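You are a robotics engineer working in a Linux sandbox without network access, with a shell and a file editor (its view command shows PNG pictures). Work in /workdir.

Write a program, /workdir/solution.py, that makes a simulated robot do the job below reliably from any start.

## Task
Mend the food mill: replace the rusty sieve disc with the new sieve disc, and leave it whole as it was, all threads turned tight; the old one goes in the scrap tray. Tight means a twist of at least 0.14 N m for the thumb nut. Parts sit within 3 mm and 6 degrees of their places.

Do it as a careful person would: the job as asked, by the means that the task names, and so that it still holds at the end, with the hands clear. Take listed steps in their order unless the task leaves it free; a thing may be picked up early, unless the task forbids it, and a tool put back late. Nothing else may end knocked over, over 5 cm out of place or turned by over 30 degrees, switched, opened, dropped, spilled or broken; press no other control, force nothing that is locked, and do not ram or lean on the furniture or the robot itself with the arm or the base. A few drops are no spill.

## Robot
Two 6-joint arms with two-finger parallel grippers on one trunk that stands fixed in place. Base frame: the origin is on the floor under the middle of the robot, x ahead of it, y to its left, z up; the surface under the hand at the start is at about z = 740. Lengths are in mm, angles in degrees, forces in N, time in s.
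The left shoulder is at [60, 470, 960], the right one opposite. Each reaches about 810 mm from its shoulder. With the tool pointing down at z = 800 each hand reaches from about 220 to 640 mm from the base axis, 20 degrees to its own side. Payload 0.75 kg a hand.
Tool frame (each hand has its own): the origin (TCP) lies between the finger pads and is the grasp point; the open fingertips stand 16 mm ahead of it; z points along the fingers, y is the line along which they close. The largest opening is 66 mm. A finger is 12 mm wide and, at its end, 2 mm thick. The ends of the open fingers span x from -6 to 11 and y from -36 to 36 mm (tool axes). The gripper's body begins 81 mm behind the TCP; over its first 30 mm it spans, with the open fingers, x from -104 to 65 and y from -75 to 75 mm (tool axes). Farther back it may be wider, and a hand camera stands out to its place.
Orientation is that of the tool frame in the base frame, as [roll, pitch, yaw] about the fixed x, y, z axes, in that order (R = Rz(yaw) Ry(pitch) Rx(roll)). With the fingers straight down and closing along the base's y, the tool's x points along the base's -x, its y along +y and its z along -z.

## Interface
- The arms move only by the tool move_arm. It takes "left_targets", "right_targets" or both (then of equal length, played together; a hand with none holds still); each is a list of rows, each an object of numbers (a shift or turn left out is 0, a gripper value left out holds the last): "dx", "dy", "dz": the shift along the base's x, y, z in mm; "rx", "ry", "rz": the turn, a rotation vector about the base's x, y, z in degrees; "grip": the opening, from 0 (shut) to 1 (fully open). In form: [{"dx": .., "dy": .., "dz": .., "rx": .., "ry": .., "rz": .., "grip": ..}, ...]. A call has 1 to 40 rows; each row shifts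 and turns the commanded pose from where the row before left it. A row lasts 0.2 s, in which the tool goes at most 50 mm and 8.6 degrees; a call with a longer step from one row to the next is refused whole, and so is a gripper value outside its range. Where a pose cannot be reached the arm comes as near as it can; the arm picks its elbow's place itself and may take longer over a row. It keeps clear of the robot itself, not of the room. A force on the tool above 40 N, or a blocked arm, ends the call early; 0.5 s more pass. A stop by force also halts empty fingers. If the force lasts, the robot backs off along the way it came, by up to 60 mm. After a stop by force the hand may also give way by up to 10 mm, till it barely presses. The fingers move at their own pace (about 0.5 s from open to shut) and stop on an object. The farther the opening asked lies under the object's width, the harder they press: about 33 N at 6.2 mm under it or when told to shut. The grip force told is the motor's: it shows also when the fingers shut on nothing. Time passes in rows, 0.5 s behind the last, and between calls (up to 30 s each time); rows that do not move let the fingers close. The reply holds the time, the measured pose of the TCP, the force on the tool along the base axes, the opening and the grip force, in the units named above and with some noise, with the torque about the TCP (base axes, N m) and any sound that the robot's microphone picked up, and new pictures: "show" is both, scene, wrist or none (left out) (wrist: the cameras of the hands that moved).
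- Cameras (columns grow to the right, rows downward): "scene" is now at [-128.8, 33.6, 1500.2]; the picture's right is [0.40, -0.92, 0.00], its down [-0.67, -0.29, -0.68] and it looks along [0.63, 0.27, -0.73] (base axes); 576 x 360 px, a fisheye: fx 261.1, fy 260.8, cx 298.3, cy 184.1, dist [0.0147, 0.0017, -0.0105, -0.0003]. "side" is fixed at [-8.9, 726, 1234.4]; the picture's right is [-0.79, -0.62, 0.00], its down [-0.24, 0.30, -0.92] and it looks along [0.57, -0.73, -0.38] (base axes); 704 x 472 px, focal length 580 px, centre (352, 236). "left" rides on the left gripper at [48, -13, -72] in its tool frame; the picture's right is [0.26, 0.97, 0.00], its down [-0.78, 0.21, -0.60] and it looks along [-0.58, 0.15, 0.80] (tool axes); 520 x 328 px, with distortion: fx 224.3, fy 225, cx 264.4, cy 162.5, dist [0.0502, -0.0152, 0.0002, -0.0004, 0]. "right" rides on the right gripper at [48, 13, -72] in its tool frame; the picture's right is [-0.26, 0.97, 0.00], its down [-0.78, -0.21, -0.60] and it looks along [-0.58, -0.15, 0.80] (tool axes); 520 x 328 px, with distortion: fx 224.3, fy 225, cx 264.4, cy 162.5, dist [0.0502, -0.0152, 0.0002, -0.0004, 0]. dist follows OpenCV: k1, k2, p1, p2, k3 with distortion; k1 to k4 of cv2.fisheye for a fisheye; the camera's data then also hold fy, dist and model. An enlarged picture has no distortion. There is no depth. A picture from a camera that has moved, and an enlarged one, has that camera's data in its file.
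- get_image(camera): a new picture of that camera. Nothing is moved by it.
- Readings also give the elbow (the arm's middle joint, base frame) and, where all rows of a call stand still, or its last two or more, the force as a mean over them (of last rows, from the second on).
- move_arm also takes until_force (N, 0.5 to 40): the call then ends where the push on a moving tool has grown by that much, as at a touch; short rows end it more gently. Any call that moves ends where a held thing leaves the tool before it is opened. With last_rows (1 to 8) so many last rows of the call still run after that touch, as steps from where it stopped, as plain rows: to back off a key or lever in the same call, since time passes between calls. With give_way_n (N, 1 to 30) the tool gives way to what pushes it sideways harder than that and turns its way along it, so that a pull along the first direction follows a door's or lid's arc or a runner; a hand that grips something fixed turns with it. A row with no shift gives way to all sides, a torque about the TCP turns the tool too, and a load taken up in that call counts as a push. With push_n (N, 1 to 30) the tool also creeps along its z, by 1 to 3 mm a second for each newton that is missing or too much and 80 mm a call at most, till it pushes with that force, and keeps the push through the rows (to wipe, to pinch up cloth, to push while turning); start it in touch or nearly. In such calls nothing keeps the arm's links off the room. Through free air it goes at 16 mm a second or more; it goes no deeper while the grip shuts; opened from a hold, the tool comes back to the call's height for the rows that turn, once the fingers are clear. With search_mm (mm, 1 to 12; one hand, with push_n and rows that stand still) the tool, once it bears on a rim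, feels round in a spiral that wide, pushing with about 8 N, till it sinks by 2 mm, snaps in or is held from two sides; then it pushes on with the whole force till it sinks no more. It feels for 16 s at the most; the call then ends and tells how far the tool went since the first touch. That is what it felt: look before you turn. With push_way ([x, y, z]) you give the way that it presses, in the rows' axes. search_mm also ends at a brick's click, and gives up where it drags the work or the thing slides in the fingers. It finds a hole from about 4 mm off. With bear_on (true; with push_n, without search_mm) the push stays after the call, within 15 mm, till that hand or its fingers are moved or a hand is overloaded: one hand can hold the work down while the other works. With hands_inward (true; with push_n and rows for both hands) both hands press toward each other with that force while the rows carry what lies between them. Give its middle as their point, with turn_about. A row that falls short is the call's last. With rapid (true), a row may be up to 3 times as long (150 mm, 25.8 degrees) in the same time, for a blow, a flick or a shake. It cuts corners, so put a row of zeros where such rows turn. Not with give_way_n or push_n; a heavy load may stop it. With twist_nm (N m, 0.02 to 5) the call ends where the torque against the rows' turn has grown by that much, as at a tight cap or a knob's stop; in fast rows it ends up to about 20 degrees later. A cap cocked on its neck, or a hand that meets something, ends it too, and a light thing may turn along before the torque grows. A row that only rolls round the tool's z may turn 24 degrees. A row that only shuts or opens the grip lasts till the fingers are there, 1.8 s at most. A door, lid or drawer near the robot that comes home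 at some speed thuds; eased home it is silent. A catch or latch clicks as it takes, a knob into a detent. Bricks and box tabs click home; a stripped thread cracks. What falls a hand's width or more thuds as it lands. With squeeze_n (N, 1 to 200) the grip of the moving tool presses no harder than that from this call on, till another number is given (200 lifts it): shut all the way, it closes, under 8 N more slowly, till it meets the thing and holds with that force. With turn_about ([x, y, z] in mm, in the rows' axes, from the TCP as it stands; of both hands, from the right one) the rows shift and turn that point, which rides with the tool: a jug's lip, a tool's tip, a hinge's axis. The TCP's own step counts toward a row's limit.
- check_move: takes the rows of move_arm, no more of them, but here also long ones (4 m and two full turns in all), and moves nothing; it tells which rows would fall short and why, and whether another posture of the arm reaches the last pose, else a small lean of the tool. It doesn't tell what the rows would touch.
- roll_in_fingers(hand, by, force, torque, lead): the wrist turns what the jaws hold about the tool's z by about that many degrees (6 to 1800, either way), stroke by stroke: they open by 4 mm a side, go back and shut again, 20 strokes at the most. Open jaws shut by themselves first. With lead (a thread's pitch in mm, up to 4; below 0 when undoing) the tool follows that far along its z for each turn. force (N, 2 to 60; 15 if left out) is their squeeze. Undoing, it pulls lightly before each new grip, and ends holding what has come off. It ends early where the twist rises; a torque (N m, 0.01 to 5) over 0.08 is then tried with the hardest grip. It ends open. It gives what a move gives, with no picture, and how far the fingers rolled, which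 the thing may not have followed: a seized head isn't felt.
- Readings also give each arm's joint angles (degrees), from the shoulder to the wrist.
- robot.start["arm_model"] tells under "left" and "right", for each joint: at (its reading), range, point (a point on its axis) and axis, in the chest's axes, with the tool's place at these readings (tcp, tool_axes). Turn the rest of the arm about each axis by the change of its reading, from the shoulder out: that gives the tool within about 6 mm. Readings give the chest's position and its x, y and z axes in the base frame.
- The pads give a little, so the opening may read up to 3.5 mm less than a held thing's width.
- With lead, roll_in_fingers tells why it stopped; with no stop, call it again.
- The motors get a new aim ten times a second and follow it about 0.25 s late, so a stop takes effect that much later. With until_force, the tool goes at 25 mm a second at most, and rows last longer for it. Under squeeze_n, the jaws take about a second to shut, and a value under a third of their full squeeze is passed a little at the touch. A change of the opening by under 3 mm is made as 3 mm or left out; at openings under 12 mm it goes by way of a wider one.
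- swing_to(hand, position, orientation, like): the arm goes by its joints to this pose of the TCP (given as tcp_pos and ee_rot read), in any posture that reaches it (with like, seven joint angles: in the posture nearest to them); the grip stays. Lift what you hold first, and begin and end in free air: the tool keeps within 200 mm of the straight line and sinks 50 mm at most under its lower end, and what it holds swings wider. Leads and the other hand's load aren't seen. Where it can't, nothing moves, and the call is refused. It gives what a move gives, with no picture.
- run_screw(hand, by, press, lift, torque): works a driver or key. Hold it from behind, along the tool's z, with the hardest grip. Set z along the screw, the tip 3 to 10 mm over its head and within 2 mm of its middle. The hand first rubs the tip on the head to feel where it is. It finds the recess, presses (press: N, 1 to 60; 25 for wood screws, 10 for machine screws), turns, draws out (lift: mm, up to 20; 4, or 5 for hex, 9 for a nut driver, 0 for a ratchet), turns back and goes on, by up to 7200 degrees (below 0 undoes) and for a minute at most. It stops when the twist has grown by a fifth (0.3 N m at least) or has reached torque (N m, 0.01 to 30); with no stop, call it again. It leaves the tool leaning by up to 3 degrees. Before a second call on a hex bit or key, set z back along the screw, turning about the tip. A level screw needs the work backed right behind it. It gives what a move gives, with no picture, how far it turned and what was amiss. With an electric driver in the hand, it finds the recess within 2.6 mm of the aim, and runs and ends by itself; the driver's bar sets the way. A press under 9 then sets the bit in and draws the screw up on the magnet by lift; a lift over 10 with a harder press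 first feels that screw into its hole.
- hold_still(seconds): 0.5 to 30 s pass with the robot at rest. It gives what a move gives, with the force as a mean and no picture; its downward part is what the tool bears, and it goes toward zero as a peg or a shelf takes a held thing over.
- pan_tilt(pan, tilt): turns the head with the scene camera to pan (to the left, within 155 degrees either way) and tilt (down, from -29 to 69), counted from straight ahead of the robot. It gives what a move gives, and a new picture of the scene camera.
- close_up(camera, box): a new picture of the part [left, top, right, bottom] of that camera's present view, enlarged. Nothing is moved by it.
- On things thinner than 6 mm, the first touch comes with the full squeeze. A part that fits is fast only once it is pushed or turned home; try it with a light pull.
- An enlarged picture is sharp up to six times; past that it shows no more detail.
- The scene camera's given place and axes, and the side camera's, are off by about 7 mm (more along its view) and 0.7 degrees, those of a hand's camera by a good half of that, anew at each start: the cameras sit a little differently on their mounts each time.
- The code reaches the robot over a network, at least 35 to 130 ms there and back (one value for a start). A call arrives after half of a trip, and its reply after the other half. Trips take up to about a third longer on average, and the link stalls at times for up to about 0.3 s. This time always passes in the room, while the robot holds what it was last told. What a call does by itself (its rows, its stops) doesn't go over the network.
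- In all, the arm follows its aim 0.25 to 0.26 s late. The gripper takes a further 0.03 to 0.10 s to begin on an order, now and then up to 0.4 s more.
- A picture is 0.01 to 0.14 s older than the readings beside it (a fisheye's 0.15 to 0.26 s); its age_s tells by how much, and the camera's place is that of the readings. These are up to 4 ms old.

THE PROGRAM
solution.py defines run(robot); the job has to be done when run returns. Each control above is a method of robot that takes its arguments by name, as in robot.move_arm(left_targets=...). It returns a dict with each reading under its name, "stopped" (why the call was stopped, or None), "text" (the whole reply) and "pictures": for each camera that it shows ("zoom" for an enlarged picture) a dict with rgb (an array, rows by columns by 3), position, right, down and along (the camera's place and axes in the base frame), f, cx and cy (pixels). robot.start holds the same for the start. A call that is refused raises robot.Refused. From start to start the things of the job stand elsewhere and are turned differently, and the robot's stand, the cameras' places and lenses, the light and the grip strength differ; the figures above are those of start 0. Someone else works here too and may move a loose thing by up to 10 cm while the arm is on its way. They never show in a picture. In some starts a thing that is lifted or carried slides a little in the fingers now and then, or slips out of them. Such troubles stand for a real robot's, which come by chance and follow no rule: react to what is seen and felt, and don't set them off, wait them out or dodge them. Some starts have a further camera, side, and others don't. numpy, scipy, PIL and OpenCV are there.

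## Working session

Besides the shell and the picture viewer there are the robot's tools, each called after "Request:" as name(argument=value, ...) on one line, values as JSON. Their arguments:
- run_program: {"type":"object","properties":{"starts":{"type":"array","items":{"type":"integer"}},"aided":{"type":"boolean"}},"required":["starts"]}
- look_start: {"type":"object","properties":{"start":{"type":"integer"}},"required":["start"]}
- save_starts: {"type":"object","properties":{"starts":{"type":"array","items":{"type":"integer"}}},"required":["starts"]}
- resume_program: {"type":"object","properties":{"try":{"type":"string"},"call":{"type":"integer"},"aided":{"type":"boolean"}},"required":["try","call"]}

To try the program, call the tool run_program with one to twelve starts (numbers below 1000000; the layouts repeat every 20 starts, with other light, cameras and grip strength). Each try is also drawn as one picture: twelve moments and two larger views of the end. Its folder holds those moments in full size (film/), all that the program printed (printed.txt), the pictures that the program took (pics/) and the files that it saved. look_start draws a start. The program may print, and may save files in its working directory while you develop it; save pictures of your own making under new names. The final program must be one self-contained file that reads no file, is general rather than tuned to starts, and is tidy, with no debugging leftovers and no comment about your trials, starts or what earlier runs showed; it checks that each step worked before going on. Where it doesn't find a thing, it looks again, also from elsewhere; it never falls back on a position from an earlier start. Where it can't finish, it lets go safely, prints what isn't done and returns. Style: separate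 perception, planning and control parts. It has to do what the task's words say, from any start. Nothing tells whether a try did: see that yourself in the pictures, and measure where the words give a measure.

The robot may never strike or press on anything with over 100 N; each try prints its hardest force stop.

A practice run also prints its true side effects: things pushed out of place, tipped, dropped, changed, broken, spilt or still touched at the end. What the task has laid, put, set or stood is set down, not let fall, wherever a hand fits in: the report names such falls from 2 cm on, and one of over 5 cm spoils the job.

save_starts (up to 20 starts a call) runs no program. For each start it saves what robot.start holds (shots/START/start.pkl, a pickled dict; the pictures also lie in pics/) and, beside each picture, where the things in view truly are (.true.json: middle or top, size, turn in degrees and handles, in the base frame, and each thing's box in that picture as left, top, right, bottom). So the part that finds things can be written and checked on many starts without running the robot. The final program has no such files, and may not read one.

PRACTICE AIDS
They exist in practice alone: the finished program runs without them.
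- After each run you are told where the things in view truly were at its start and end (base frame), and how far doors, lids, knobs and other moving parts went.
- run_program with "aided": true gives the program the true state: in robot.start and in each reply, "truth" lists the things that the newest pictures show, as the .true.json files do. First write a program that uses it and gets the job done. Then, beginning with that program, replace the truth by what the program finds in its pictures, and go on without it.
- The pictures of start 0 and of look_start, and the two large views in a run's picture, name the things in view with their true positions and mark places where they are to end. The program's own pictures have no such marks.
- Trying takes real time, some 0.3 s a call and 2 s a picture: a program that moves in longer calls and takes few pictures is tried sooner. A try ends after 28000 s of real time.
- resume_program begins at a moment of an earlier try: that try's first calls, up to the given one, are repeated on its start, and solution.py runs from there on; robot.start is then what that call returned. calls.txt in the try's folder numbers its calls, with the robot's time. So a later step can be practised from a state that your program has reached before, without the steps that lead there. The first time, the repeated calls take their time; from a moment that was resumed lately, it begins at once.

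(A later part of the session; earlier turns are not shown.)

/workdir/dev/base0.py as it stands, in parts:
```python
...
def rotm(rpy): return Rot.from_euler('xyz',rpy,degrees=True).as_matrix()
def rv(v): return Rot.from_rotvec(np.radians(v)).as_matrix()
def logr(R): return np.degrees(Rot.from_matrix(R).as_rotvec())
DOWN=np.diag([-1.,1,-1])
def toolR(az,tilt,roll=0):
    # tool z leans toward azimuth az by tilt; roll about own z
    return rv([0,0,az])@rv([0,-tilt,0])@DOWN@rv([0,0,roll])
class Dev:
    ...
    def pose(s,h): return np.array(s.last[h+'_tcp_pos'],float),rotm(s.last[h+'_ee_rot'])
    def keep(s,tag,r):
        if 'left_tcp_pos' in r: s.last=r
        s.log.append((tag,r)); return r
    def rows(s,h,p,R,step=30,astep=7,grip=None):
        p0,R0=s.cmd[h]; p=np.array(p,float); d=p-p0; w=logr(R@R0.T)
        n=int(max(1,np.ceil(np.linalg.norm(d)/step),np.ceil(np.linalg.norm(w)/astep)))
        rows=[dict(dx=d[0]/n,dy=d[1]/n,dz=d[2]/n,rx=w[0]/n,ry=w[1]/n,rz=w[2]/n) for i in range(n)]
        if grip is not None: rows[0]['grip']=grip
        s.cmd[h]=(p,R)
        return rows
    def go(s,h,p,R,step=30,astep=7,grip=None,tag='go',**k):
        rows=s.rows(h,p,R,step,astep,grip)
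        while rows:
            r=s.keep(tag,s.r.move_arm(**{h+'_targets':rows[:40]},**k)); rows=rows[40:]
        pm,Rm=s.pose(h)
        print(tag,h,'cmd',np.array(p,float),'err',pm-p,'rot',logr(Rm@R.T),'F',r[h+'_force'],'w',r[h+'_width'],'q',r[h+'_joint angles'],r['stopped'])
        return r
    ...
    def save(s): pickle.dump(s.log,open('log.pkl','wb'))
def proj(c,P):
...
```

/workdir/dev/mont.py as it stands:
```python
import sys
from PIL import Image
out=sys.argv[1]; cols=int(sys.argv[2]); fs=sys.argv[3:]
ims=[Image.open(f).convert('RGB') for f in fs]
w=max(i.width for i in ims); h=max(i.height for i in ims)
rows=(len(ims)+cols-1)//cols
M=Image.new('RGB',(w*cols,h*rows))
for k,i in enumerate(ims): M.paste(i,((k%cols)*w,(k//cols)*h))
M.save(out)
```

```bash
cd /workdir; cat runs/004*/printed.txt | cut -c1-200; cd runs/004*; python3 ../../dev/mont.py /tmp/m.png 2 a0.png z01.png
```

```text
go left cmd [ 250.  350. 1050.] err [ 2.4 -1.9  3.8] rot [-0.1  0.5  0.1] F [2.4, -1.3, 2.4] w 66.0 q [32.1, -24.6, 0.0, 115.3, 0.4, 89.7, 32.1] None
go right cmd [ 330. -250. 1000.] err [ 0.1  3.  -4. ] rot [-1.21  0.63  0.6 ] F [3.9, 2.9, 1.6] w 66.0 q [39.9, 0.4, 0.0, 101.9, -0.5, 79.0, 84.3] None
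go right cmd [ 330. -250. 1000.] err [-1.3 -1.4 -3.4] rot [-2.04  0.83  0.5 ] F [-1.2, -1.3, -2.1] w 66.0 q [39.7, 0.1, 0.0, 102.2, -1.0, 79.7, 154.4] None
go right cmd [ 330. -250. 1000.] err [-0.6  0.3 -2.1] rot [-2.19  0.84 -0.38] F [3.3, 3.2, 0.8] w 66.0 q [38.7, -11.8, 0.0, 116.8, 1.1, 57.1, 143.4] None
go right cmd [ 400. -250.  900.] err [-5.  -2.6  4.5] rot [-1.53  0.18 -0.12] F [-2.7, -0.7, 0.0] w 66.0 q [31.2, 4.4, 0.0, 118.0, 5.6, 39.1, 132.4] None
s0 right cmd [ 402.12 -252.12  900.  ] err [-5.12 -1.28  4.2 ] rot [-1.36  0.04 -0.15] F [-3.0, -1.3, -0.1] w 66.0 q [30.9, 4.6, 0.0, 117.9, 5.8, 39.0, 132.0] None
s1 right cmd [ 404.24 -254.24  900.  ] err [-4.84 -0.86  3.9 ] rot [-1.36  0.04 -0.15] F [-3.8, -1.7, 0.0] w 66.0 q [30.5, 4.8, 0.0, 117.7, 6.0, 39.0, 131.4] None
s2 right cmd [ 406.36 -256.36  900.  ] err [-4.46 -0.74  4.4 ] rot [-1.28 -0.07 -0.18] F [-3.0, -1.8, -0.9] w 66.0 q [29.9, 4.9, 0.0, 117.5, 6.3, 38.9, 130.7] None
s3 right cmd [ 408.49 -258.49  900.  ] err [-4.49 -0.81  4.1 ] rot [-1.3  -0.17 -0.21] F [-3.6, -1.6, 0.3] w 66.0 q [29.5, 5.0, 0.0, 117.4, 6.5, 39.0, 130.0] None
s4 right cmd [ 410.61 -260.61  900.  ] err [-4.51 -1.19  3.7 ] rot [-1.28 -0.07 -0.18] F [-4.3, -0.9, -0.4] w 66.0 q [28.9, 5.2, 0.0, 117.3, 6.8, 39.0, 129.3] None
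s5 right cmd [ 408.49 -258.49  900.  ] err [-3.09 -2.01  3.2 ] rot [-1.26  0.02 -0.25] F [-2.2, -1.0, 0.4] w 66.0 q [29.1, 5.3, 0.0, 117.3, 6.8, 39.0, 129.6] None
s6 right cmd [ 406.36 -256.36  900.  ] err [-2.46 -1.54  3.2 ] rot [-1.26  0.02 -0.25] F [-1.7, -1.1, 1.3] w 66.0 q [29.6, 5.3, 0.0, 117.2, 6.6, 39.0, 130.2] None
s7 right cmd [ 404.24 -254.24  900.  ] err [-1.34 -1.66  2.9 ] rot [-1.26  0.02 -0.25] F [0.2, -0.2, 1.2] w 66.0 q [30.0, 5.3, 0.0, 117.2, 6.4, 38.9, 130.7] None
s8 right cmd [ 402.12 -252.12  900.  ] err [-0.52 -1.38  3.  ] rot [-1.26  0.02 -0.25] F [0.9, -0.2, 2.2] w 66.0 q [30.5, 5.3, 0.0, 117.3, 6.2, 38.8, 131.3] None
s9 right cmd [ 400. -250.  900.] err [-0.9 -2.2  2. ] rot [-1.33  0.14 -0.32] F [0.9, -0.3, 1.0] w 66.0 q [30.9, 5.3, 0.0, 117.5, 6.0, 38.6, 131.9] None
s10 right cmd [ 397.88 -247.88  900.  ] err [-1.38 -2.02  0.5 ] rot [-1.41  0.26 -0.29] F [2.9, 0.7, 0.6] w 66.0 q [31.4, 5.3, 0.0, 117.7, 5.7, 38.6, 132.7] None
s11 right cmd [ 395.76 -245.76  900.  ] err [-1.16 -2.24  0.3 ] rot [-1.48  0.37 -0.26] F [2.7, 2.3, 1.5] w 66.0 q [31.9, 5.3, 0.0, 117.8, 5.5, 38.6, 133.2] None
s12 right cmd [ 397.88 -247.88  900.  ] err [-3.48 -0.52 -0.1 ] rot [-1.48  0.37 -0.16] F [1.5, 0.5, -0.3] w 66.0 q [31.9, 5.3, 0.0, 117.8, 5.4, 38.5, 133.1] None
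s13 right cmd [ 400. -250.  900.] err [-3.7 -1.2  0.2] rot [-1.51  0.28 -0.19] F [-0.2, 0.1, 0.5] w 66.0 q [31.3, 5.3, 0.0, 117.9, 5.7, 38.5, 132.5] None
s14 right cmd [ 402.12 -247.88  900.  ] err [-4.92 -2.72  0.8 ] rot [-1.43  0.16 -0.22] F [-3.5, -1.0, -0.1] w 66.0 q [31.3, 5.3, 0.0, 117.7, 5.7, 38.5, 132.5] None
s15 right cmd [ 404.24 -245.76  900.  ] err [-3.84 -2.94  3.  ] rot [-1.21 -0.19 -0.21] F [-3.8, -1.4, -0.9] w 66.0 q [31.3, 5.6, 0.0, 117.0, 5.7, 38.6, 132.4] None
s16 right cmd [ 406.36 -243.64  900.  ] err [-3.06 -3.16  3.1 ] rot [-1.11 -0.21 -0.31] F [-3.3, -2.6, -0.2] w 66.0 q [31.3, 6.1, 0.0, 116.3, 5.7, 38.7, 132.6] None
s17 right cmd [ 408.49 -241.51  900.  ] err [-2.69 -2.89  3.7 ] rot [-1.11 -0.21 -0.31] F [-2.4, -1.7, -1.1] w 66.0 q [31.4, 6.5, 0.0, 115.6, 5.6, 38.9, 132.8] None
s18 right cmd [ 410.61 -239.39  900.  ] err [-2.71 -2.81  2.8 ] rot [-1.21 -0.19 -0.31] F [-4.0, -2.9, -0.1] w 66.0 q [31.5, 7.1, 0.0, 114.9, 5.5, 39.0, 132.9] None
s19 right cmd [ 408.49 -241.51  900.  ] err [-0.69 -0.29  2.6 ] rot [-1.18 -0.1  -0.28] F [0.8, 0.7, 1.4] w 66.0 q [31.6, 7.1, 0.0, 114.9, 5.5, 39.1, 133.0] None
s20 right cmd [ 406.36 -243.64  900.  ] err [-0.76  0.44  0.7 ] rot [-1.33  0.14 -0.22] F [1.9, 0.4, -0.2] w 66.0 q [31.6, 7.1, 0.0, 115.3, 5.5, 39.1, 132.9] None
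s21 right cmd [ 404.24 -245.76  900.  ] err [-0.64  0.06 -2.5 ] rot [-1.75  0.54 -0.23] F [2.7, 2.8, -0.6] w 66.0 q [31.5, 7.1, 0.0, 115.8, 5.5, 39.1, 132.7] None
s22 right cmd [ 402.12 -247.88  900.  ] err [-2.52 -0.62 -6.1 ] rot [-2.1   1.22 -0.17] F [3.6, 2.9, -1.3] w 66.0 q [31.4, 7.1, 0.0, 116.6, 5.6, 39.0, 132.6] None
s23 right cmd [ 400. -250.  900.] err [-2.2 -0.4 -6.3] rot [-2.01  1.19 -0.17] F [3.6, 2.9, -1.0] w 66.0 q [31.3, 6.7, 0.0, 117.2, 5.6, 38.8, 132.5] None
s24 right cmd [ 397.88 -252.12  900.  ] err [-1.68  0.12 -5.  ] rot [-1.93  1.07 -0.2 ] F [3.7, 2.1, -0.4] w 66.0 q [31.2, 6.1, 0.0, 117.7, 5.7, 38.7, 132.3] None
s25 right cmd [ 395.76 -254.24  900.  ] err [-1.96  0.14 -6.3 ] rot [-2.01  1.19 -0.17] F [3.2, 2.1, -0.5] w 66.0 q [31.1, 5.8, 0.0, 118.4, 5.8, 38.6, 132.1] None
s26 right cmd [ 397.88 -252.12  900.  ] err [-4.08 -2.18 -6.3 ] rot [-2.01  1.19 -0.17] F [1.4, 0.3, -2.0] w 66.0 q [31.1, 5.8, 0.0, 118.4, 5.8, 38.5, 132.1] None
s27 right cmd [ 400. -250.  900.] err [-4.4 -3.4 -4.5] rot [-1.86  0.96 -0.22] F [-0.5, -0.9, -1.5] w 66.0 q [31.1, 5.8, 0.0, 118.1, 5.8, 38.6, 132.2] None
s28 right cmd [ 400. -250.  903.] err [-4.  -2.7 -6. ] rot [-1.86  0.96 -0.32] F [-0.7, -0.6, -1.6] w 66.0 q [31.1, 5.8, 0.0, 117.8, 5.8, 38.9, 132.3] None
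s29 right cmd [ 400. -250.  906.] err [-4.5 -2.9 -8.6] rot [-1.98  1.29 -0.24] F [0.2, -0.5, -3.0] w 66.0 q [31.1, 5.7, 0.0, 117.6, 5.8, 39.5, 132.3] None
s30 right cmd [ 400. -250.  909.] err [-4.7 -2.8 -9.9] rot [-2.15  1.43 -0.21] F [0.2, -0.3, -3.8] w 66.0 q [31.1, 5.7, 0.0, 117.3, 5.7, 40.1, 132.4] None
s31 right cmd [ 400. -250.  912.] err [ -4.5  -2.7 -10.5] rot [-2.15  1.43 -0.21] F [-0.6, 0.6, -2.8] w 66.0 q [31.1, 5.4, 0.0, 117.0, 5.6, 40.5, 132.5] None
s32 right cmd [ 400. -250.  915.] err [-4.2 -2.7 -9.9] rot [-2.06  1.4  -0.21] F [0.6, 0.8, -3.4] w 66.0 q [31.1, 5.1, 0.0, 116.7, 5.5, 41.1, 132.6] None
s33 right cmd [ 400. -250.  912.] err [-4.1 -2.3 -5.7] rot [-1.98  1.29 -0.24] F [0.5, 0.9, -0.4] w 66.0 q [31.1, 4.9, 0.0, 116.7, 5.5, 41.2, 132.6] None
s34 right cmd [ 400. -250.  909.] err [-2.2 -1.5 -2.1] rot [-1.8   0.75 -0.38] F [2.1, 0.9, -0.1] w 66.0 q [31.1, 4.9, 0.0, 116.7, 5.5, 40.6, 132.6] None
s35 right cmd [ 400. -250.  906.] err [-1.6 -1.4  0.7] rot [-1.58  0.4  -0.36] F [1.6, 1.1, 1.9] w 66.0 q [31.1, 4.9, 0.0, 116.8, 5.5, 40.1, 132.6] None
s36 right cmd [ 400. -250.  903.] err [-1.2 -1.4  3.2] rot [-1.43  0.16 -0.42] F [2.7, 1.0, 0.9] w 66.0 q [31.1, 4.9, 0.0, 117.1, 5.5, 39.5, 132.6] None
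s37 right cmd [ 400. -250.  900.] err [-1.3 -1.4  4.5] rot [-1.28 -0.07 -0.48] F [2.0, 0.5, 1.6] w 66.0 q [31.1, 4.9, 0.0, 117.4, 5.6, 39.0, 132.6] None
s38 right cmd [ 400. -250.  897.] err [-0.5 -0.7  7.6] rot [-1.06 -0.42 -0.46] F [0.8, 1.4, 1.6] w 66.0 q [31.1, 4.9, 0.0, 117.5, 5.7, 38.4, 132.4] None
s39 right cmd [ 400. -250.  894.] err [-0.4 -0.8  7.9] rot [-1.06 -0.42 -0.46] F [0.3, -0.1, 3.1] w 66.0 q [31.1, 5.2, 0.0, 117.8, 5.7, 37.9, 132.4] None
s40 right cmd [ 400. -250.  897.] err [-1.3 -1.1  3.9] rot [-1.13 -0.3  -0.44] F [-0.3, -0.3, -0.4] w 66.0 q [31.1, 5.2, 0.0, 118.0, 5.8, 37.7, 132.4] None
s41 right cmd [ 400. -250.  900.] err [-2.7 -1.9  0. ] rot [-1.43  0.16 -0.42] F [0.2, -1.0, -0.5] w 66.0 q [31.1, 5.2, 0.0, 118.0, 5.8, 38.3, 132.4] None
[-2.8 -1.8  0.2]
[-2.7 -1.6  0.4]
[-2.6 -1.4  0.6]
```

View /tmp/m.png

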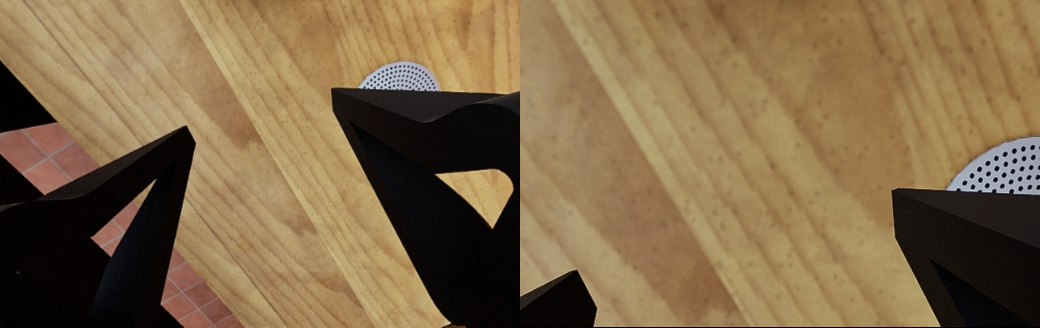

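```bash
cd /workdir; cat > dev/kin0.py <<'E'
import numpy as np
from base0 import *
class Kin:
    J=[0,1,3,4,5,6]
    def __init__(s,m,chest=np.array([0,0,960.])):
        s.q0=np.array(m['at'])[s.J]; s.pt=np.array(m['point'])[s.J]+chest; s.ax=np.array(m['axis'])[s.J]; s.ax/=np.linalg.norm(s.ax,axis=1)[:,None]
        s.p0=np.array(m['tcp'])+chest; s.R0=Rot.from_matrix(np.array(m['tool_axes']).T).as_matrix(); s.rng=np.array(m['range'])[s.J]
    def fk(s,q,jac=False):
        R=np.eye(3); t=np.zeros(3); A=[];P=[]
        for i in range(6):
            A.append(R@s.ax[i]); P.append(R@s.pt[i]+t)
            Ri=rv(s.ax[i]*(q[i]-s.q0[i])); t=t+R@(s.pt[i]-Ri@s.pt[i]); R=R@Ri
        p=R@s.p0+t
        if jac: return p,R@s.R0,np.vstack([np.cross(A,p-np.array(P)).T*np.pi/180,np.array(A).T])
        return p,R@s.R0
    def ik(s,p,R,q):
        q=np.array(q,float)
        for i in range(30):
            a,B,J=s.fk(q,True); e=np.r_[p-a,logr(R@B.T)]
            if np.abs(e).max()<1e-3: break
            dq=np.linalg.solve(J.T@J+1e-4*np.eye(6),J.T@e); q+=dq*min(1,20/np.abs(dq).max())
        return q
E
cat > /tmp/an.py <<'E'
import sys; sys.path.insert(0,'/workdir/dev')
from kin0 import *
import cv2
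from scipy.optimize import least_squares
st=pickle.load(open('/workdir/shots/0/start.pkl','rb')); K=Kin(st['arm_model']['right'])
log=pickle.load(open('/workdir/runs/004_start0/log.pkl','rb'))
R=toolR(45,20,150); p=np.array([400,-250,900.])
cm=[p+ax*s for ax in (np.array([1,-1,0])/2**.5,np.array([1,1,0])/2**.5,np.array([0,0,1.])) for s in (3,6,9,12,15,12,9,6,3,0,-3,-6,-3,0)]
Z=[r for t,r in log if t.startswith('z')]
def cam(c): return c['position'],np.array([c['right'],c['down'],c['along']]).T
c0=Z[0]['pictures']['zoom']; g0=cv2.cvtColor(c0['rgb'],cv2.COLOR_RGB2GRAY)
mask=cv2.erode((g0>70).astype('uint8'),np.ones((45,45),'uint8'))
pts=cv2.goodFeaturesToTrack(cv2.GaussianBlur(g0,(0,0),1.5),300,0.001,10,mask=mask)[:,0]
P0,R0=cam(c0); d=(R0@np.c_[(pts-[c0['cx'],c0['cy']])/c0['f'],np.ones(len(pts))].T).T
W=P0+d*((740-P0[2])/d[:,2])[:,None]
def hp(g): g=g.astype('float32'); return np.clip((cv2.GaussianBlur(g,(0,0),1)/(cv2.GaussianBlur(g,(0,0),12)+1)-1)*600+128,0,255).astype('uint8')
for k,(r,pc) in enumerate(zip(Z,cm)):
    qm=np.array(r['right_joint angles'])[K.J]; pm=np.array(r['right_tcp_pos']); Rm=rotm(r['right_ee_rot'])
    q1=K.ik(pm,Rm,qm); qc=K.ik(pc,R,qm)
    c=r['pictures']['zoom']; g=cv2.cvtColor(c['rgb'],cv2.COLOR_RGB2GRAY)
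    pr=proj(c,W).astype('float32')
    n,ok,_=cv2.calcOpticalFlowPyrLK(hp(g0),hp(g),pts.astype('float32'),pr.copy(),winSize=(31,31),maxLevel=2,flags=cv2.OPTFLOW_USE_INITIAL_FLOW)
    ok=(ok[:,0]>0)&(n[:,0]>20)&(n[:,0]<500)&(n[:,1]>20)&(n[:,1]<300)
    def res(x):
        cc=dict(c); cc['position']=c['position']+x; return (proj(cc,W[ok])-n[ok]).ravel()
    s=least_squares(res,np.zeros(3),loss='cauchy',f_scale=0.3)
    print(k,'qc-qm',qc-q1,'true-read',s.x,'%.2f'%np.median(np.abs(s.fun)))
E
python3 /tmp/an.py
```

```text
0 qc-qm [-0.92  1.01 -0.15  2.55 -1.39 -2.76] true-read [ 0.02  0.01 -0.01] 0.00
1 qc-qm [-0.95  0.91 -0.08  2.57 -1.33 -2.8 ] true-read [ 0.64 -0.05  0.31] 0.09
2 qc-qm [-0.94  0.97 -0.08  2.56 -1.23 -2.8 ] true-read [ 0.7  -0.22  0.43] 0.11
3 qc-qm [-0.96  0.98 -0.19  2.67 -1.05 -2.9 ] true-read [0.62 0.09 0.9 ] 0.16
4 qc-qm [-0.86  0.95 -0.22  2.51 -1.05 -2.68] true-read [0.76 0.12 1.25] 0.17
5 qc-qm [-0.6   0.72 -0.02  2.32 -1.14 -2.39] true-read [ 0.59 -0.3   0.52] 0.17
6 qc-qm [-0.63  0.59  0.16  2.34 -1.2  -2.42] true-read [ 0.74 -0.18  0.46] 0.14
7 qc-qm [-0.52  0.41  0.34  2.27 -1.22 -2.27] true-read [ 0.69 -0.35  0.55] 0.12
8 qc-qm [-0.49  0.28  0.55  2.26 -1.31 -2.24] true-read [ 0.77 -0.22  0.34] 0.10
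9 qc-qm [-0.42  0.23  0.41  2.25 -1.29 -2.23] true-read [ 0.8  -0.29  0.41] 0.08
10 qc-qm [-0.48  0.06  0.33  2.25 -1.19 -2.25] true-read [ 0.94 -0.34  0.18] 0.12
11 qc-qm [-0.43 -0.03  0.45  2.22 -1.38 -2.16] true-read [ 1.26 -0.32  0.4 ] 0.14
12 qc-qm [-0.86  0.1   0.18  2.38 -1.2  -2.6 ] true-read [ 0.91 -0.3   0.22] 0.14
13 qc-qm [-0.83  0.26  0.02  2.49 -1.11 -2.64] true-read [ 0.9  -0.53  0.53] 0.11
14 qc-qm [-0.71  0.68 -0.45  2.4  -0.93 -2.48] true-read [ 0.17 -0.94 -0.37] 0.12
15 qc-qm [-0.57  0.95 -0.42  2.28 -0.83 -2.23] true-read [ 0.91 -0.37  0.83] 0.13
16 qc-qm [-0.45  0.9  -0.36  2.14 -0.78 -2.11] true-read [ 0.4  -0.62  0.35] 0.15
17 qc-qm [-0.45  0.88 -0.21  2.15 -0.91 -2.13] true-read [-0.03 -0.89  0.37] 0.18
18 qc-qm [-0.5   0.75 -0.22  2.26 -0.84 -2.22] true-read [ 0.8  -0.94  0.61] 0.22
19 qc-qm [-0.64  0.2   0.5   2.26 -1.08 -2.37] true-read [ 0.7  -0.69  0.34] 0.21
20 qc-qm [-0.75 -0.16  0.65  2.31 -1.13 -2.46] true-read [ 0.87 -0.64  0.39] 0.17
21 qc-qm [-0.77 -0.71  0.82  2.59 -1.29 -2.7 ] true-read [ 0.92 -0.39  0.53] 0.13
22 qc-qm [-0.81 -1.1   0.72  2.54 -1.56 -2.67] true-read [ 1.23 -0.11  0.67] 0.18
23 qc-qm [-0.78 -1.16  0.72  2.42 -1.43 -2.57] true-read [ 0.98 -0.15  0.39] 0.20
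24 qc-qm [-0.82 -1.08  0.86  2.48 -1.5  -2.69] true-read [ 0.8  -0.22  0.07] 0.17
25 qc-qm [-0.85 -1.24  0.81  2.49 -1.42 -2.71] true-read [1.21 0.07 0.62] 0.21
26 qc-qm [-0.69 -0.75  0.15  2.38 -1.27 -2.45] true-read [ 1.11 -0.01  0.58] 0.20
27 qc-qm [-0.54 -0.29 -0.13  2.3  -1.19 -2.29] true-read [ 0.6  -0.21  0.49] 0.17
28 qc-qm [-0.63 -0.56 -0.11  2.32 -0.94 -2.45] true-read [ 0.86 -0.29  0.43] 0.14
29 qc-qm [-0.59 -0.89 -0.16  2.14 -0.9  -2.2 ] true-read [ 1.08 -0.06  0.38] 0.16
30 qc-qm [-0.66 -1.09 -0.13  2.24 -0.94 -2.29] true-read [ 0.68 -0.24  0.1 ] 0.14
31 qc-qm [-0.66 -1.18 -0.15  2.2  -0.84 -2.23] true-read [ 0.62 -0.04  0.36] 0.13
32 qc-qm [-0.59 -1.12 -0.12  2.04 -0.87 -2.06] true-read [ 0.7  -0.02 -0.65] 0.13
33 qc-qm [-0.65 -0.68  0.21  2.17 -1.49 -2.29] true-read [0.62 0.3  0.28] 0.10
34 qc-qm [-0.69 -0.4   0.53  2.47 -1.5  -2.66] true-read [0.48 0.18 0.4 ] 0.11
35 qc-qm [-0.65 -0.03  0.55  2.46 -1.49 -2.61] true-read [0.45 0.22 0.54] 0.11
36 qc-qm [-0.62  0.3   0.61  2.52 -1.6  -2.7 ] true-read [ 0.5  -0.18  0.14] 0.11
37 qc-qm [-0.63  0.58  0.47  2.56 -1.44 -2.81] true-read [ 0.78 -0.33  0.21] 0.10
38 qc-qm [-0.66  0.92  0.61  2.6  -1.51 -2.87] true-read [ 0.62 -0.37  0.27] 0.10
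39 qc-qm [-0.63  0.96  0.63  2.63 -1.57 -2.89] true-read [ 0.84 -0.41  0.78] 0.10
40 qc-qm [-0.67  0.61  0.21  2.52 -0.95 -2.75] true-read [ 0.94 -0.49  0.2 ] 0.09
41 qc-qm [-0.68  0.22 -0.01  2.5  -0.89 -2.71] true-read [ 1.14 -0.14  0.46] 0.11
```

```bash
cd /workdir; python3 - <<'E'
from PIL import Image
M=Image.new('RGB',(5*352,4*236))
for s in range(20):
    M.paste(Image.open(f'shots/{s}/pics/000_side.png').resize((352,236),Image.LANCZOS),((s%5)*352,(s//5)*236))
M.save('/tmp/m.png')
E
```

```text
(no output)
```

View /tmp/m.png

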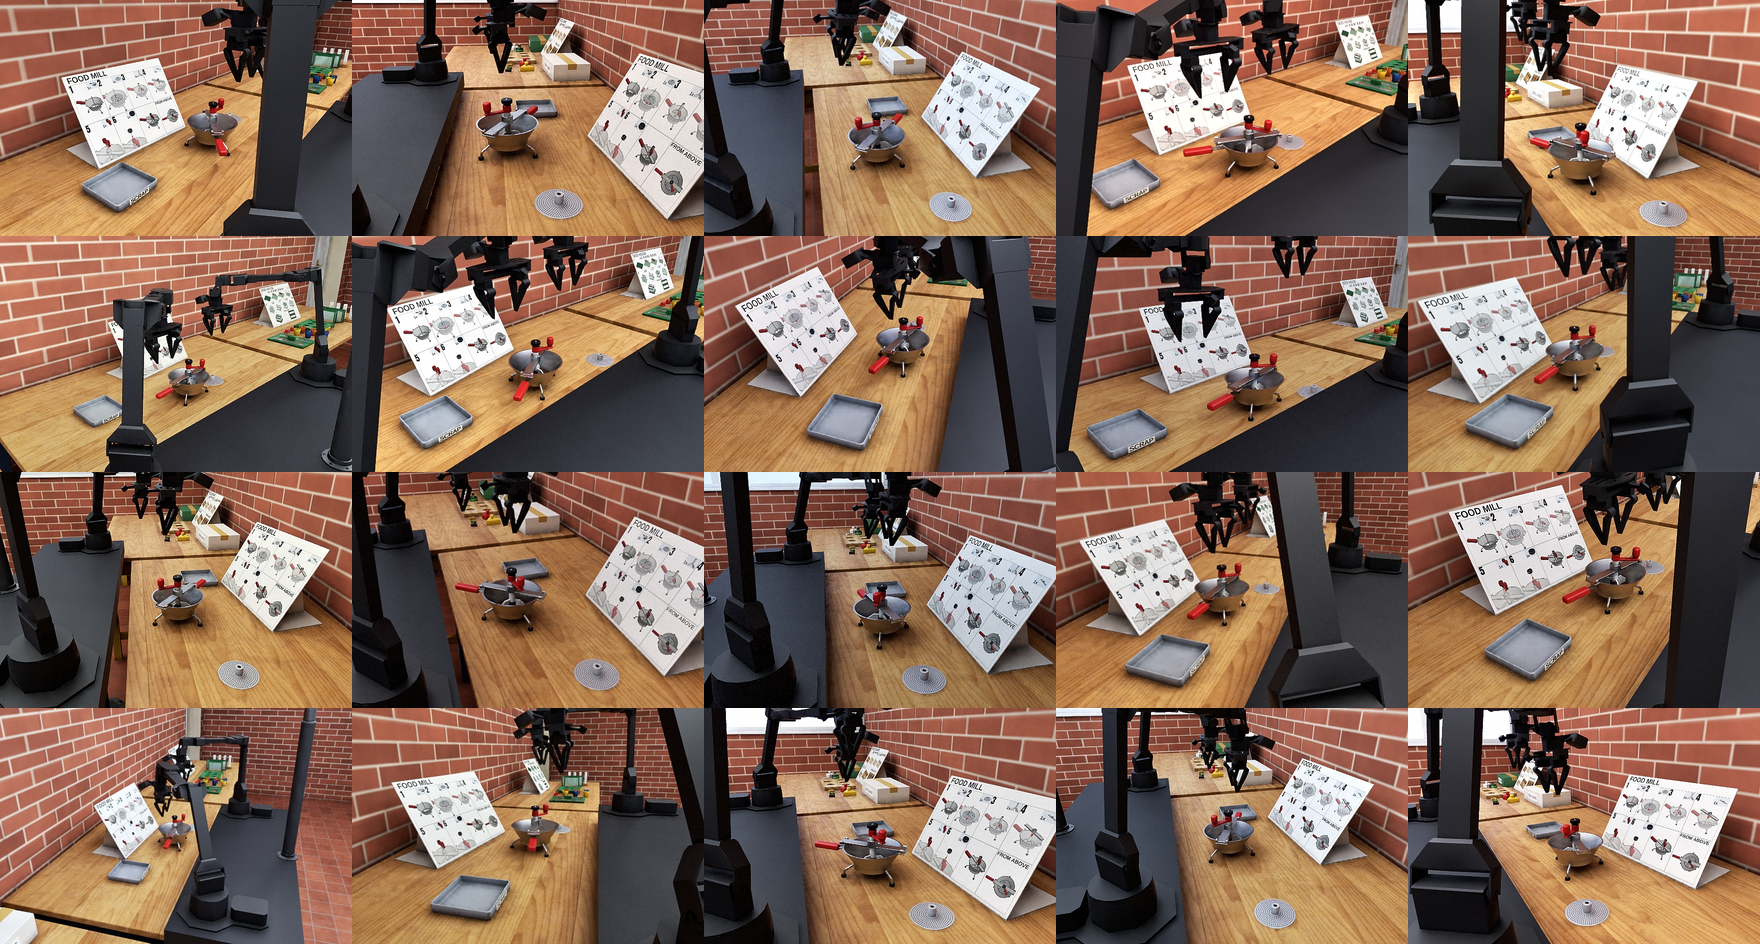

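```bash
cd /workdir; cat dev/base0.py > solution.py; sed -n '3,$p' dev/kin0.py >> solution.py; cat >> solution.py <<'E'
def run(robot):
    d=Dev(robot)
    import builtins
    rng=np.random.default_rng(1)
    K={h:Kin(robot.start['arm_model'][h]) for h in('left','right')}
    for h in K: d.cmd[h]=(d.cmd[h][0],DOWN)
    def jgo(h,p,R,q,show='wrist'):
        k=K[h]; qc=k.ik(*d.cmd[h],np.array(d.last[h+'_joint angles'])[k.J])
        n=int(np.ceil(max(np.abs(q-qc).max()/4,1))); rows=[]
        for i in range(1,n+1):
            rows+=d.rows(h,*k.fk(qc+(q-qc)*i/n),45,8)
        rows+=[{}]*2
        while rows:
            r=d.keep('c'+h,robot.move_arm(**{h+'_targets':rows[:40]},**({'show':show} if len(rows)<=40 else {}))); rows=rows[40:]
        r['cmd']=d.cmd[h]
    d.go('left',[250,350,1050],DOWN)
    for h,sg in(('right',-1),('left',1)):
        k=K[h]; P=[]
        while len(P)<50:
            p=np.array([rng.uniform(260,500),sg*rng.uniform(0,520),rng.uniform(860,1060)])
            if np.hypot(p[0]-467,p[1]+83)<260 and p[2]<990: continue
            R=toolR(rng.uniform(-180,180),rng.uniform(0,32),rng.uniform(-180,180))
            q0=np.array([np.degrees(np.arctan2(-sg*(p[1]-sg*470),p[0]-60)),0,100,0,70,0])
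            q=k.ik(p,R,q0); a,B=k.fk(q)
            if np.linalg.norm(a-p)>.1 or abs(q[5])>165 or q[4]<25 or q[2]<30 or abs(q[3])>70: continue
            al=R@np.array([-.58,.15*sg,.8]); c=p+R@np.array([48,-13*sg,-72])
            if al[2]>-0.6: continue
            g=c+al*(740-c[2])/al[2]
            if not(300<g[0]<600 and 50<sg*g[1]+150<700): continue
            if (p+R@np.array([-104,0,-97]))[0]>570: continue
            P.append((p,R,q))
        cur=np.array(d.last[h+'_joint angles'])[k.J]; pc=d.pose(h)[0]
        while P:
            i=int(np.argmin([np.abs(x[2]-cur).max()*2+np.linalg.norm(x[0]-pc) for x in P])); p,R,q=P.pop(i)
            if min(p[2],pc[2])<990 and min(sg*p[1],sg*pc[1])<330:
                for pp,RR in((pc,d.cmd[h][1]),(p,R)):
                    qq=k.ik(np.array([pp[0],pp[1],max(pp[2],1000)]),RR,cur if pp is pc else q)
                    jgo(h,None,None,qq,'none')
            jgo(h,p,R,q); cur=q; pc=p
        jgo(h,None,None,k.ik(np.array([pc[0],pc[1],1040]),d.cmd[h][1],cur),'none')
        jgo(h,None,None,k.ik(np.array([280,sg*420,1050]),DOWN,np.array([10,0,100,0,70,0])),'none')
    d.save()
E
```

```text
(no output)
```

Request:
run_program(starts=[0], aided=true)

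```text
start 0: the program ran to its end; ended at 397 s after 159 calls; force stops 0; side effects: none; picture: runs/005_start0/film.png
truly, at the start (base frame, mm): food mill bowl middle [439.0, -46.0, 821.0], turned -48.0 degrees; sieve disc middle [534.0, -342.0, 753.0], turned 177.0 degrees; mill paddle middle [475.0, -92.0, 821.0], turned -48.0 degrees; mill bridge middle [467.0, -83.0, 843.0], turned -48.0 degrees; mill crank middle [468.0, -112.0, 883.0], turned -88.0 degrees; thumb nut middle [467.0, -83.0, 894.0], turned -48.0 degrees; rusty sieve disc middle [467.0, -83.0, 786.0], turned -48.0 degrees; scrap tray top [525.0, 295.0, 744.0], turned -90.0 degrees
truly, at the end (base frame, mm): food mill bowl middle [439.0, -46.0, 821.0], turned -48.0 degrees; sieve disc middle [534.0, -342.0, 753.0], turned 177.0 degrees; mill paddle middle [475.0, -92.0, 821.0], turned -48.0 degrees; mill bridge middle [467.0, -83.0, 843.0], turned -48.0 degrees; mill crank middle [468.0, -112.0, 883.0], turned -88.0 degrees; thumb nut middle [467.0, -83.0, 894.0], turned -48.0 degrees; rusty sieve disc middle [467.0, -83.0, 786.0], turned -48.0 degrees; scrap tray top [525.0, 295.0, 744.0], turned -90.0 degrees; scrap tray middle [525.0, 295.0, 752.0], turned -90.0 degrees
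go left cmd [ 250.  350. 1050.] err [ 2.4 -2.   3.7] rot [ 0.3  0.9 -0.1] F [2.5, -1.3, 2.5] w 66.0 q [32.2, -24.2, 0.0, 115.1, 0.3, 90.1, 32.0] None
```

```bash
cd /workdir; cat > /tmp/an.py <<'E'
import sys; sys.path.insert(0,'/workdir/dev')
from kin0 import *
import cv2
log=pickle.load(open('/workdir/runs/005_start0/log.pkl','rb'))
ims=[r['pictures'][t[1:]]['rgb'] for t,r in log if t[0]=='c' and r.get('pictures')]
M=np.vstack([np.hstack([cv2.resize(ims[(i*6+j)*3],(260,164),interpolation=cv2.INTER_AREA) for j in range(6)]) for i in range(5)])
Image.fromarray(M).save('/tmp/m.png')
st=pickle.load(open('/workdir/shots/0/start.pkl','rb'))
for h in('right','left'):
    K=Kin(st['arm_model'][h]); E=[];C=[]
    for t,r in log:
        if t=='c'+h and r.get('pictures'):
            q=np.array(r[h+'_joint angles'])[K.J]; p,R=K.fk(q); pm=np.array(r[h+'_tcp_pos']); Rm=rotm(r[h+'_ee_rot'])
            E.append(np.r_[pm-p,logr(Rm@R.T),K.ik(*r['cmd'],q)-q])
            c=r['pictures'][h]; C.append(np.r_[Rm.T@(c['position']-pm),Rm.T@c['along'],Rm.T@c['right']])
    print(h,np.mean(E,0),np.std(E,0)); print(np.mean(C,0).round(4).tolist(),np.std(C,0).round(4).tolist())
    print(np.array(E)[:12,6:])
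E
python3 /tmp/an.py
```

```text
right [ 0.06 -0.11  0.   -0.01  0.    0.01  0.09 -0.45  0.6  -0.23 -1.37  0.38] [0.23 0.21 0.22 0.05 0.05 0.06 0.27 1.05 0.6  0.65 0.56 0.71]
[48.1023, 12.9035, -73.0071, -0.5768, -0.1534, 0.8023, -0.257, 0.9664, -0.0] [0.4888, 0.5551, 0.2123, 0.0006, 0.0007, 0.0004, 0.0005, 0.0001, 0.0008]
[[-0.04 -0.24  0.35  0.05 -0.58  0.54]
 [-0.56 -1.37  0.85  0.84 -1.23 -0.35]
 [-0.41 -1.03  1.14  0.91 -1.04 -1.18]
 [-0.09  0.32  0.38  0.34 -0.44 -0.74]
 [ 0.3   0.19  0.47 -0.5  -1.09  0.16]
 [ 0.13 -1.74  1.27 -0.27 -1.64  0.01]
 [ 0.31 -0.83  1.01 -0.54 -1.09  0.45]
 [ 0.45 -0.97  1.11 -0.25 -1.11 -0.27]
 [ 0.61  1.18  0.97 -0.8  -2.38  0.77]
 [ 0.43  0.58  0.36 -1.18 -2.23  1.16]
 [ 0.11  0.76  0.25 -0.54 -2.2   0.7 ]
 [ 0.14  0.44  0.02 -0.43 -1.04  0.48]]
left [-0.07  0.05  0.02  0.    0.01  0.    0.23 -0.07  0.61 -0.24 -1.45  0.36] [0.22 0.22 0.25 0.05 0.05 0.06 0.29 1.   0.7  0.49 0.57 0.58]
[48.5961, -12.7354, -72.5531, -0.5769, 0.1525, 0.8025, 0.2551, 0.9669, -0.0003] [0.6161, 0.5481, 0.2157, 0.0006, 0.0006, 0.0004, 0.0005, 0.0001, 0.0007]
[[ 0.31  1.07  0.44 -0.73 -1.1   1.13]
 [ 0.15  0.93  0.21 -0.28 -1.11  0.19]
 [ 0.34  0.93  0.43 -0.5  -1.07  0.72]
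 [ 0.21  0.67  0.3  -0.71 -0.64  0.7 ]
 [ 0.09  0.92  0.13 -0.65 -0.85  0.94]
 [ 0.22  1.01  0.22 -0.64 -0.94  1.04]
 [ 0.13  1.08  0.43  0.09 -1.29 -0.06]
 [ 0.06  1.18  0.24  0.13 -1.32  0.07]
 [ 0.09  0.82  0.05 -0.11 -0.58 -0.28]
 [ 0.23  0.68  0.13 -0.27 -0.8   0.36]
 [-0.1   0.76 -0.06  0.32 -0.6  -0.37]
 [-0.06  0.13  0.23  0.48 -1.17  0.16]]
```

View /tmp/m.png

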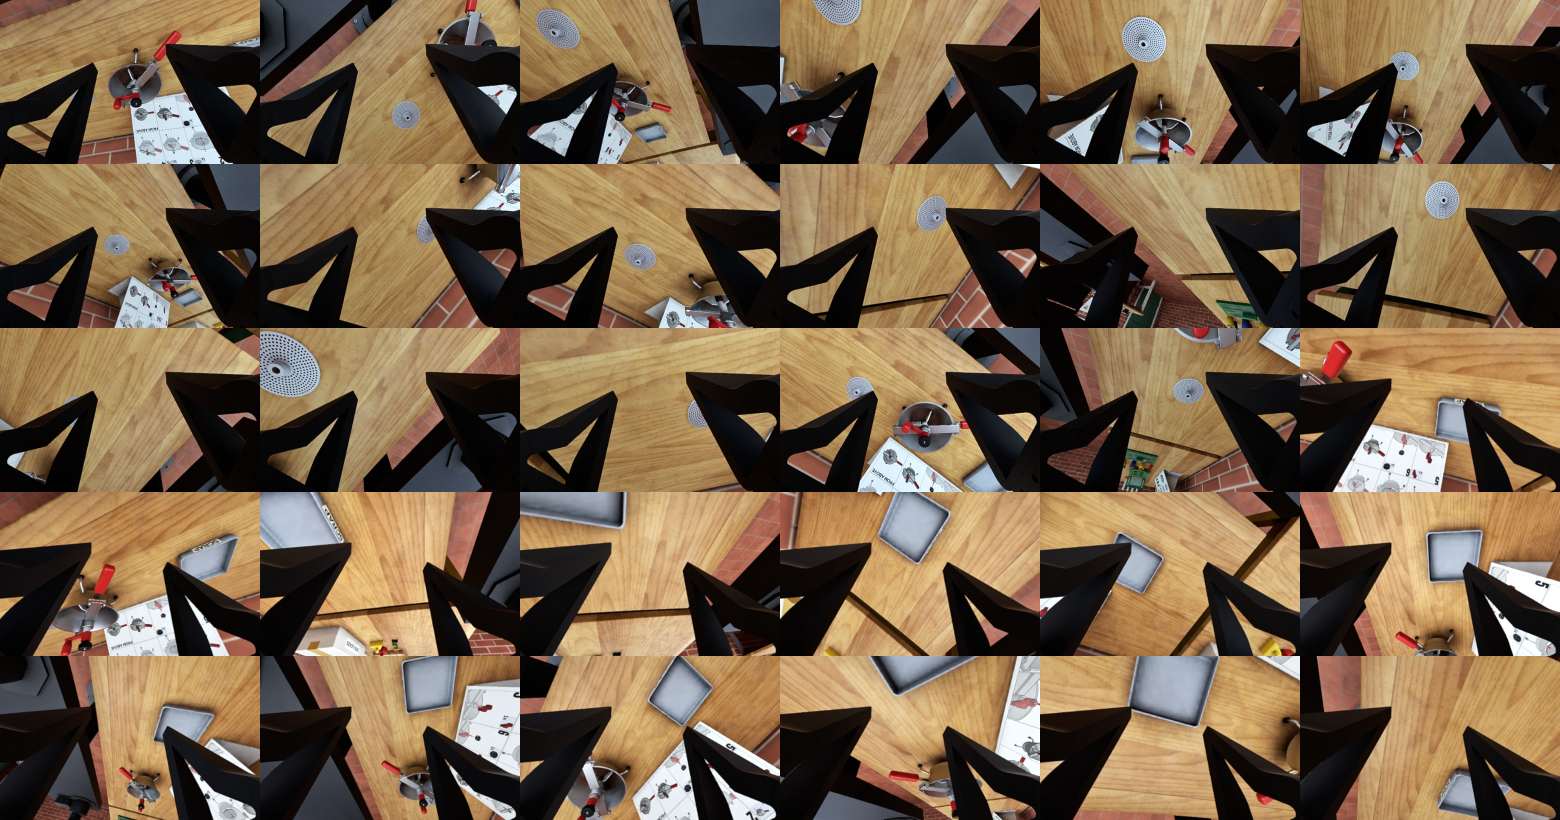

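```bash
cd /workdir; cat > /tmp/an.py <<'E'
import sys; sys.path.insert(0,'/workdir/dev')
from kin0 import *
import cv2
log=pickle.load(open('/workdir/runs/005_start0/log.pkl','rb'))
for h,sg in(('right',1),('left',-1)):
    O=[]
    for t,r in log:
        if t=='c'+h and r.get('pictures'):
            c=r['pictures'][h]; pm=np.array(r[h+'_tcp_pos']); Rm=rotm(r[h+'_ee_rot'])
            O.append((c['position']-pm,Rm))
    A=np.vstack([np.c_[R,np.eye(3)] for _,R in O]); b=np.concatenate([o for o,_ in O]); x=np.linalg.lstsq(A,b,rcond=None)[0]; print(x,(A@x-b).std())
V=[r['pictures']['right'] for t,r in log if t=='cright' and r.get('pictures')]
xs=np.arange(150,900,1.5); ys=np.arange(-800,200,1.5); X,Y=np.meshgrid(xs,ys); W=np.stack([X.ravel(),Y.ravel(),0*X.ravel()+740],1)
out=[]
for c in V[0:24:4]:
    u=proj(c,W); z=(W-c['position'])@c['along']; u[z<0.5*np.linalg.norm(W-c['position'],axis=1)]=-99
    u=u.reshape(X.shape+(2,)).astype('float32')
    out.append(cv2.remap(c['rgb'],u[...,0],u[...,1],cv2.INTER_CUBIC))
Image.fromarray(np.vstack([np.hstack(out[:3]),np.hstack(out[3:])])).save('/tmp/m.png')
E
python3 /tmp/an.py
```

```text
[ 48.27  12.8  -72.42   0.23   0.7    0.61] 0.14170583328885494
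[ 48.29 -12.77 -72.42  -0.25   0.83   0.14] 0.1482408631113498
```

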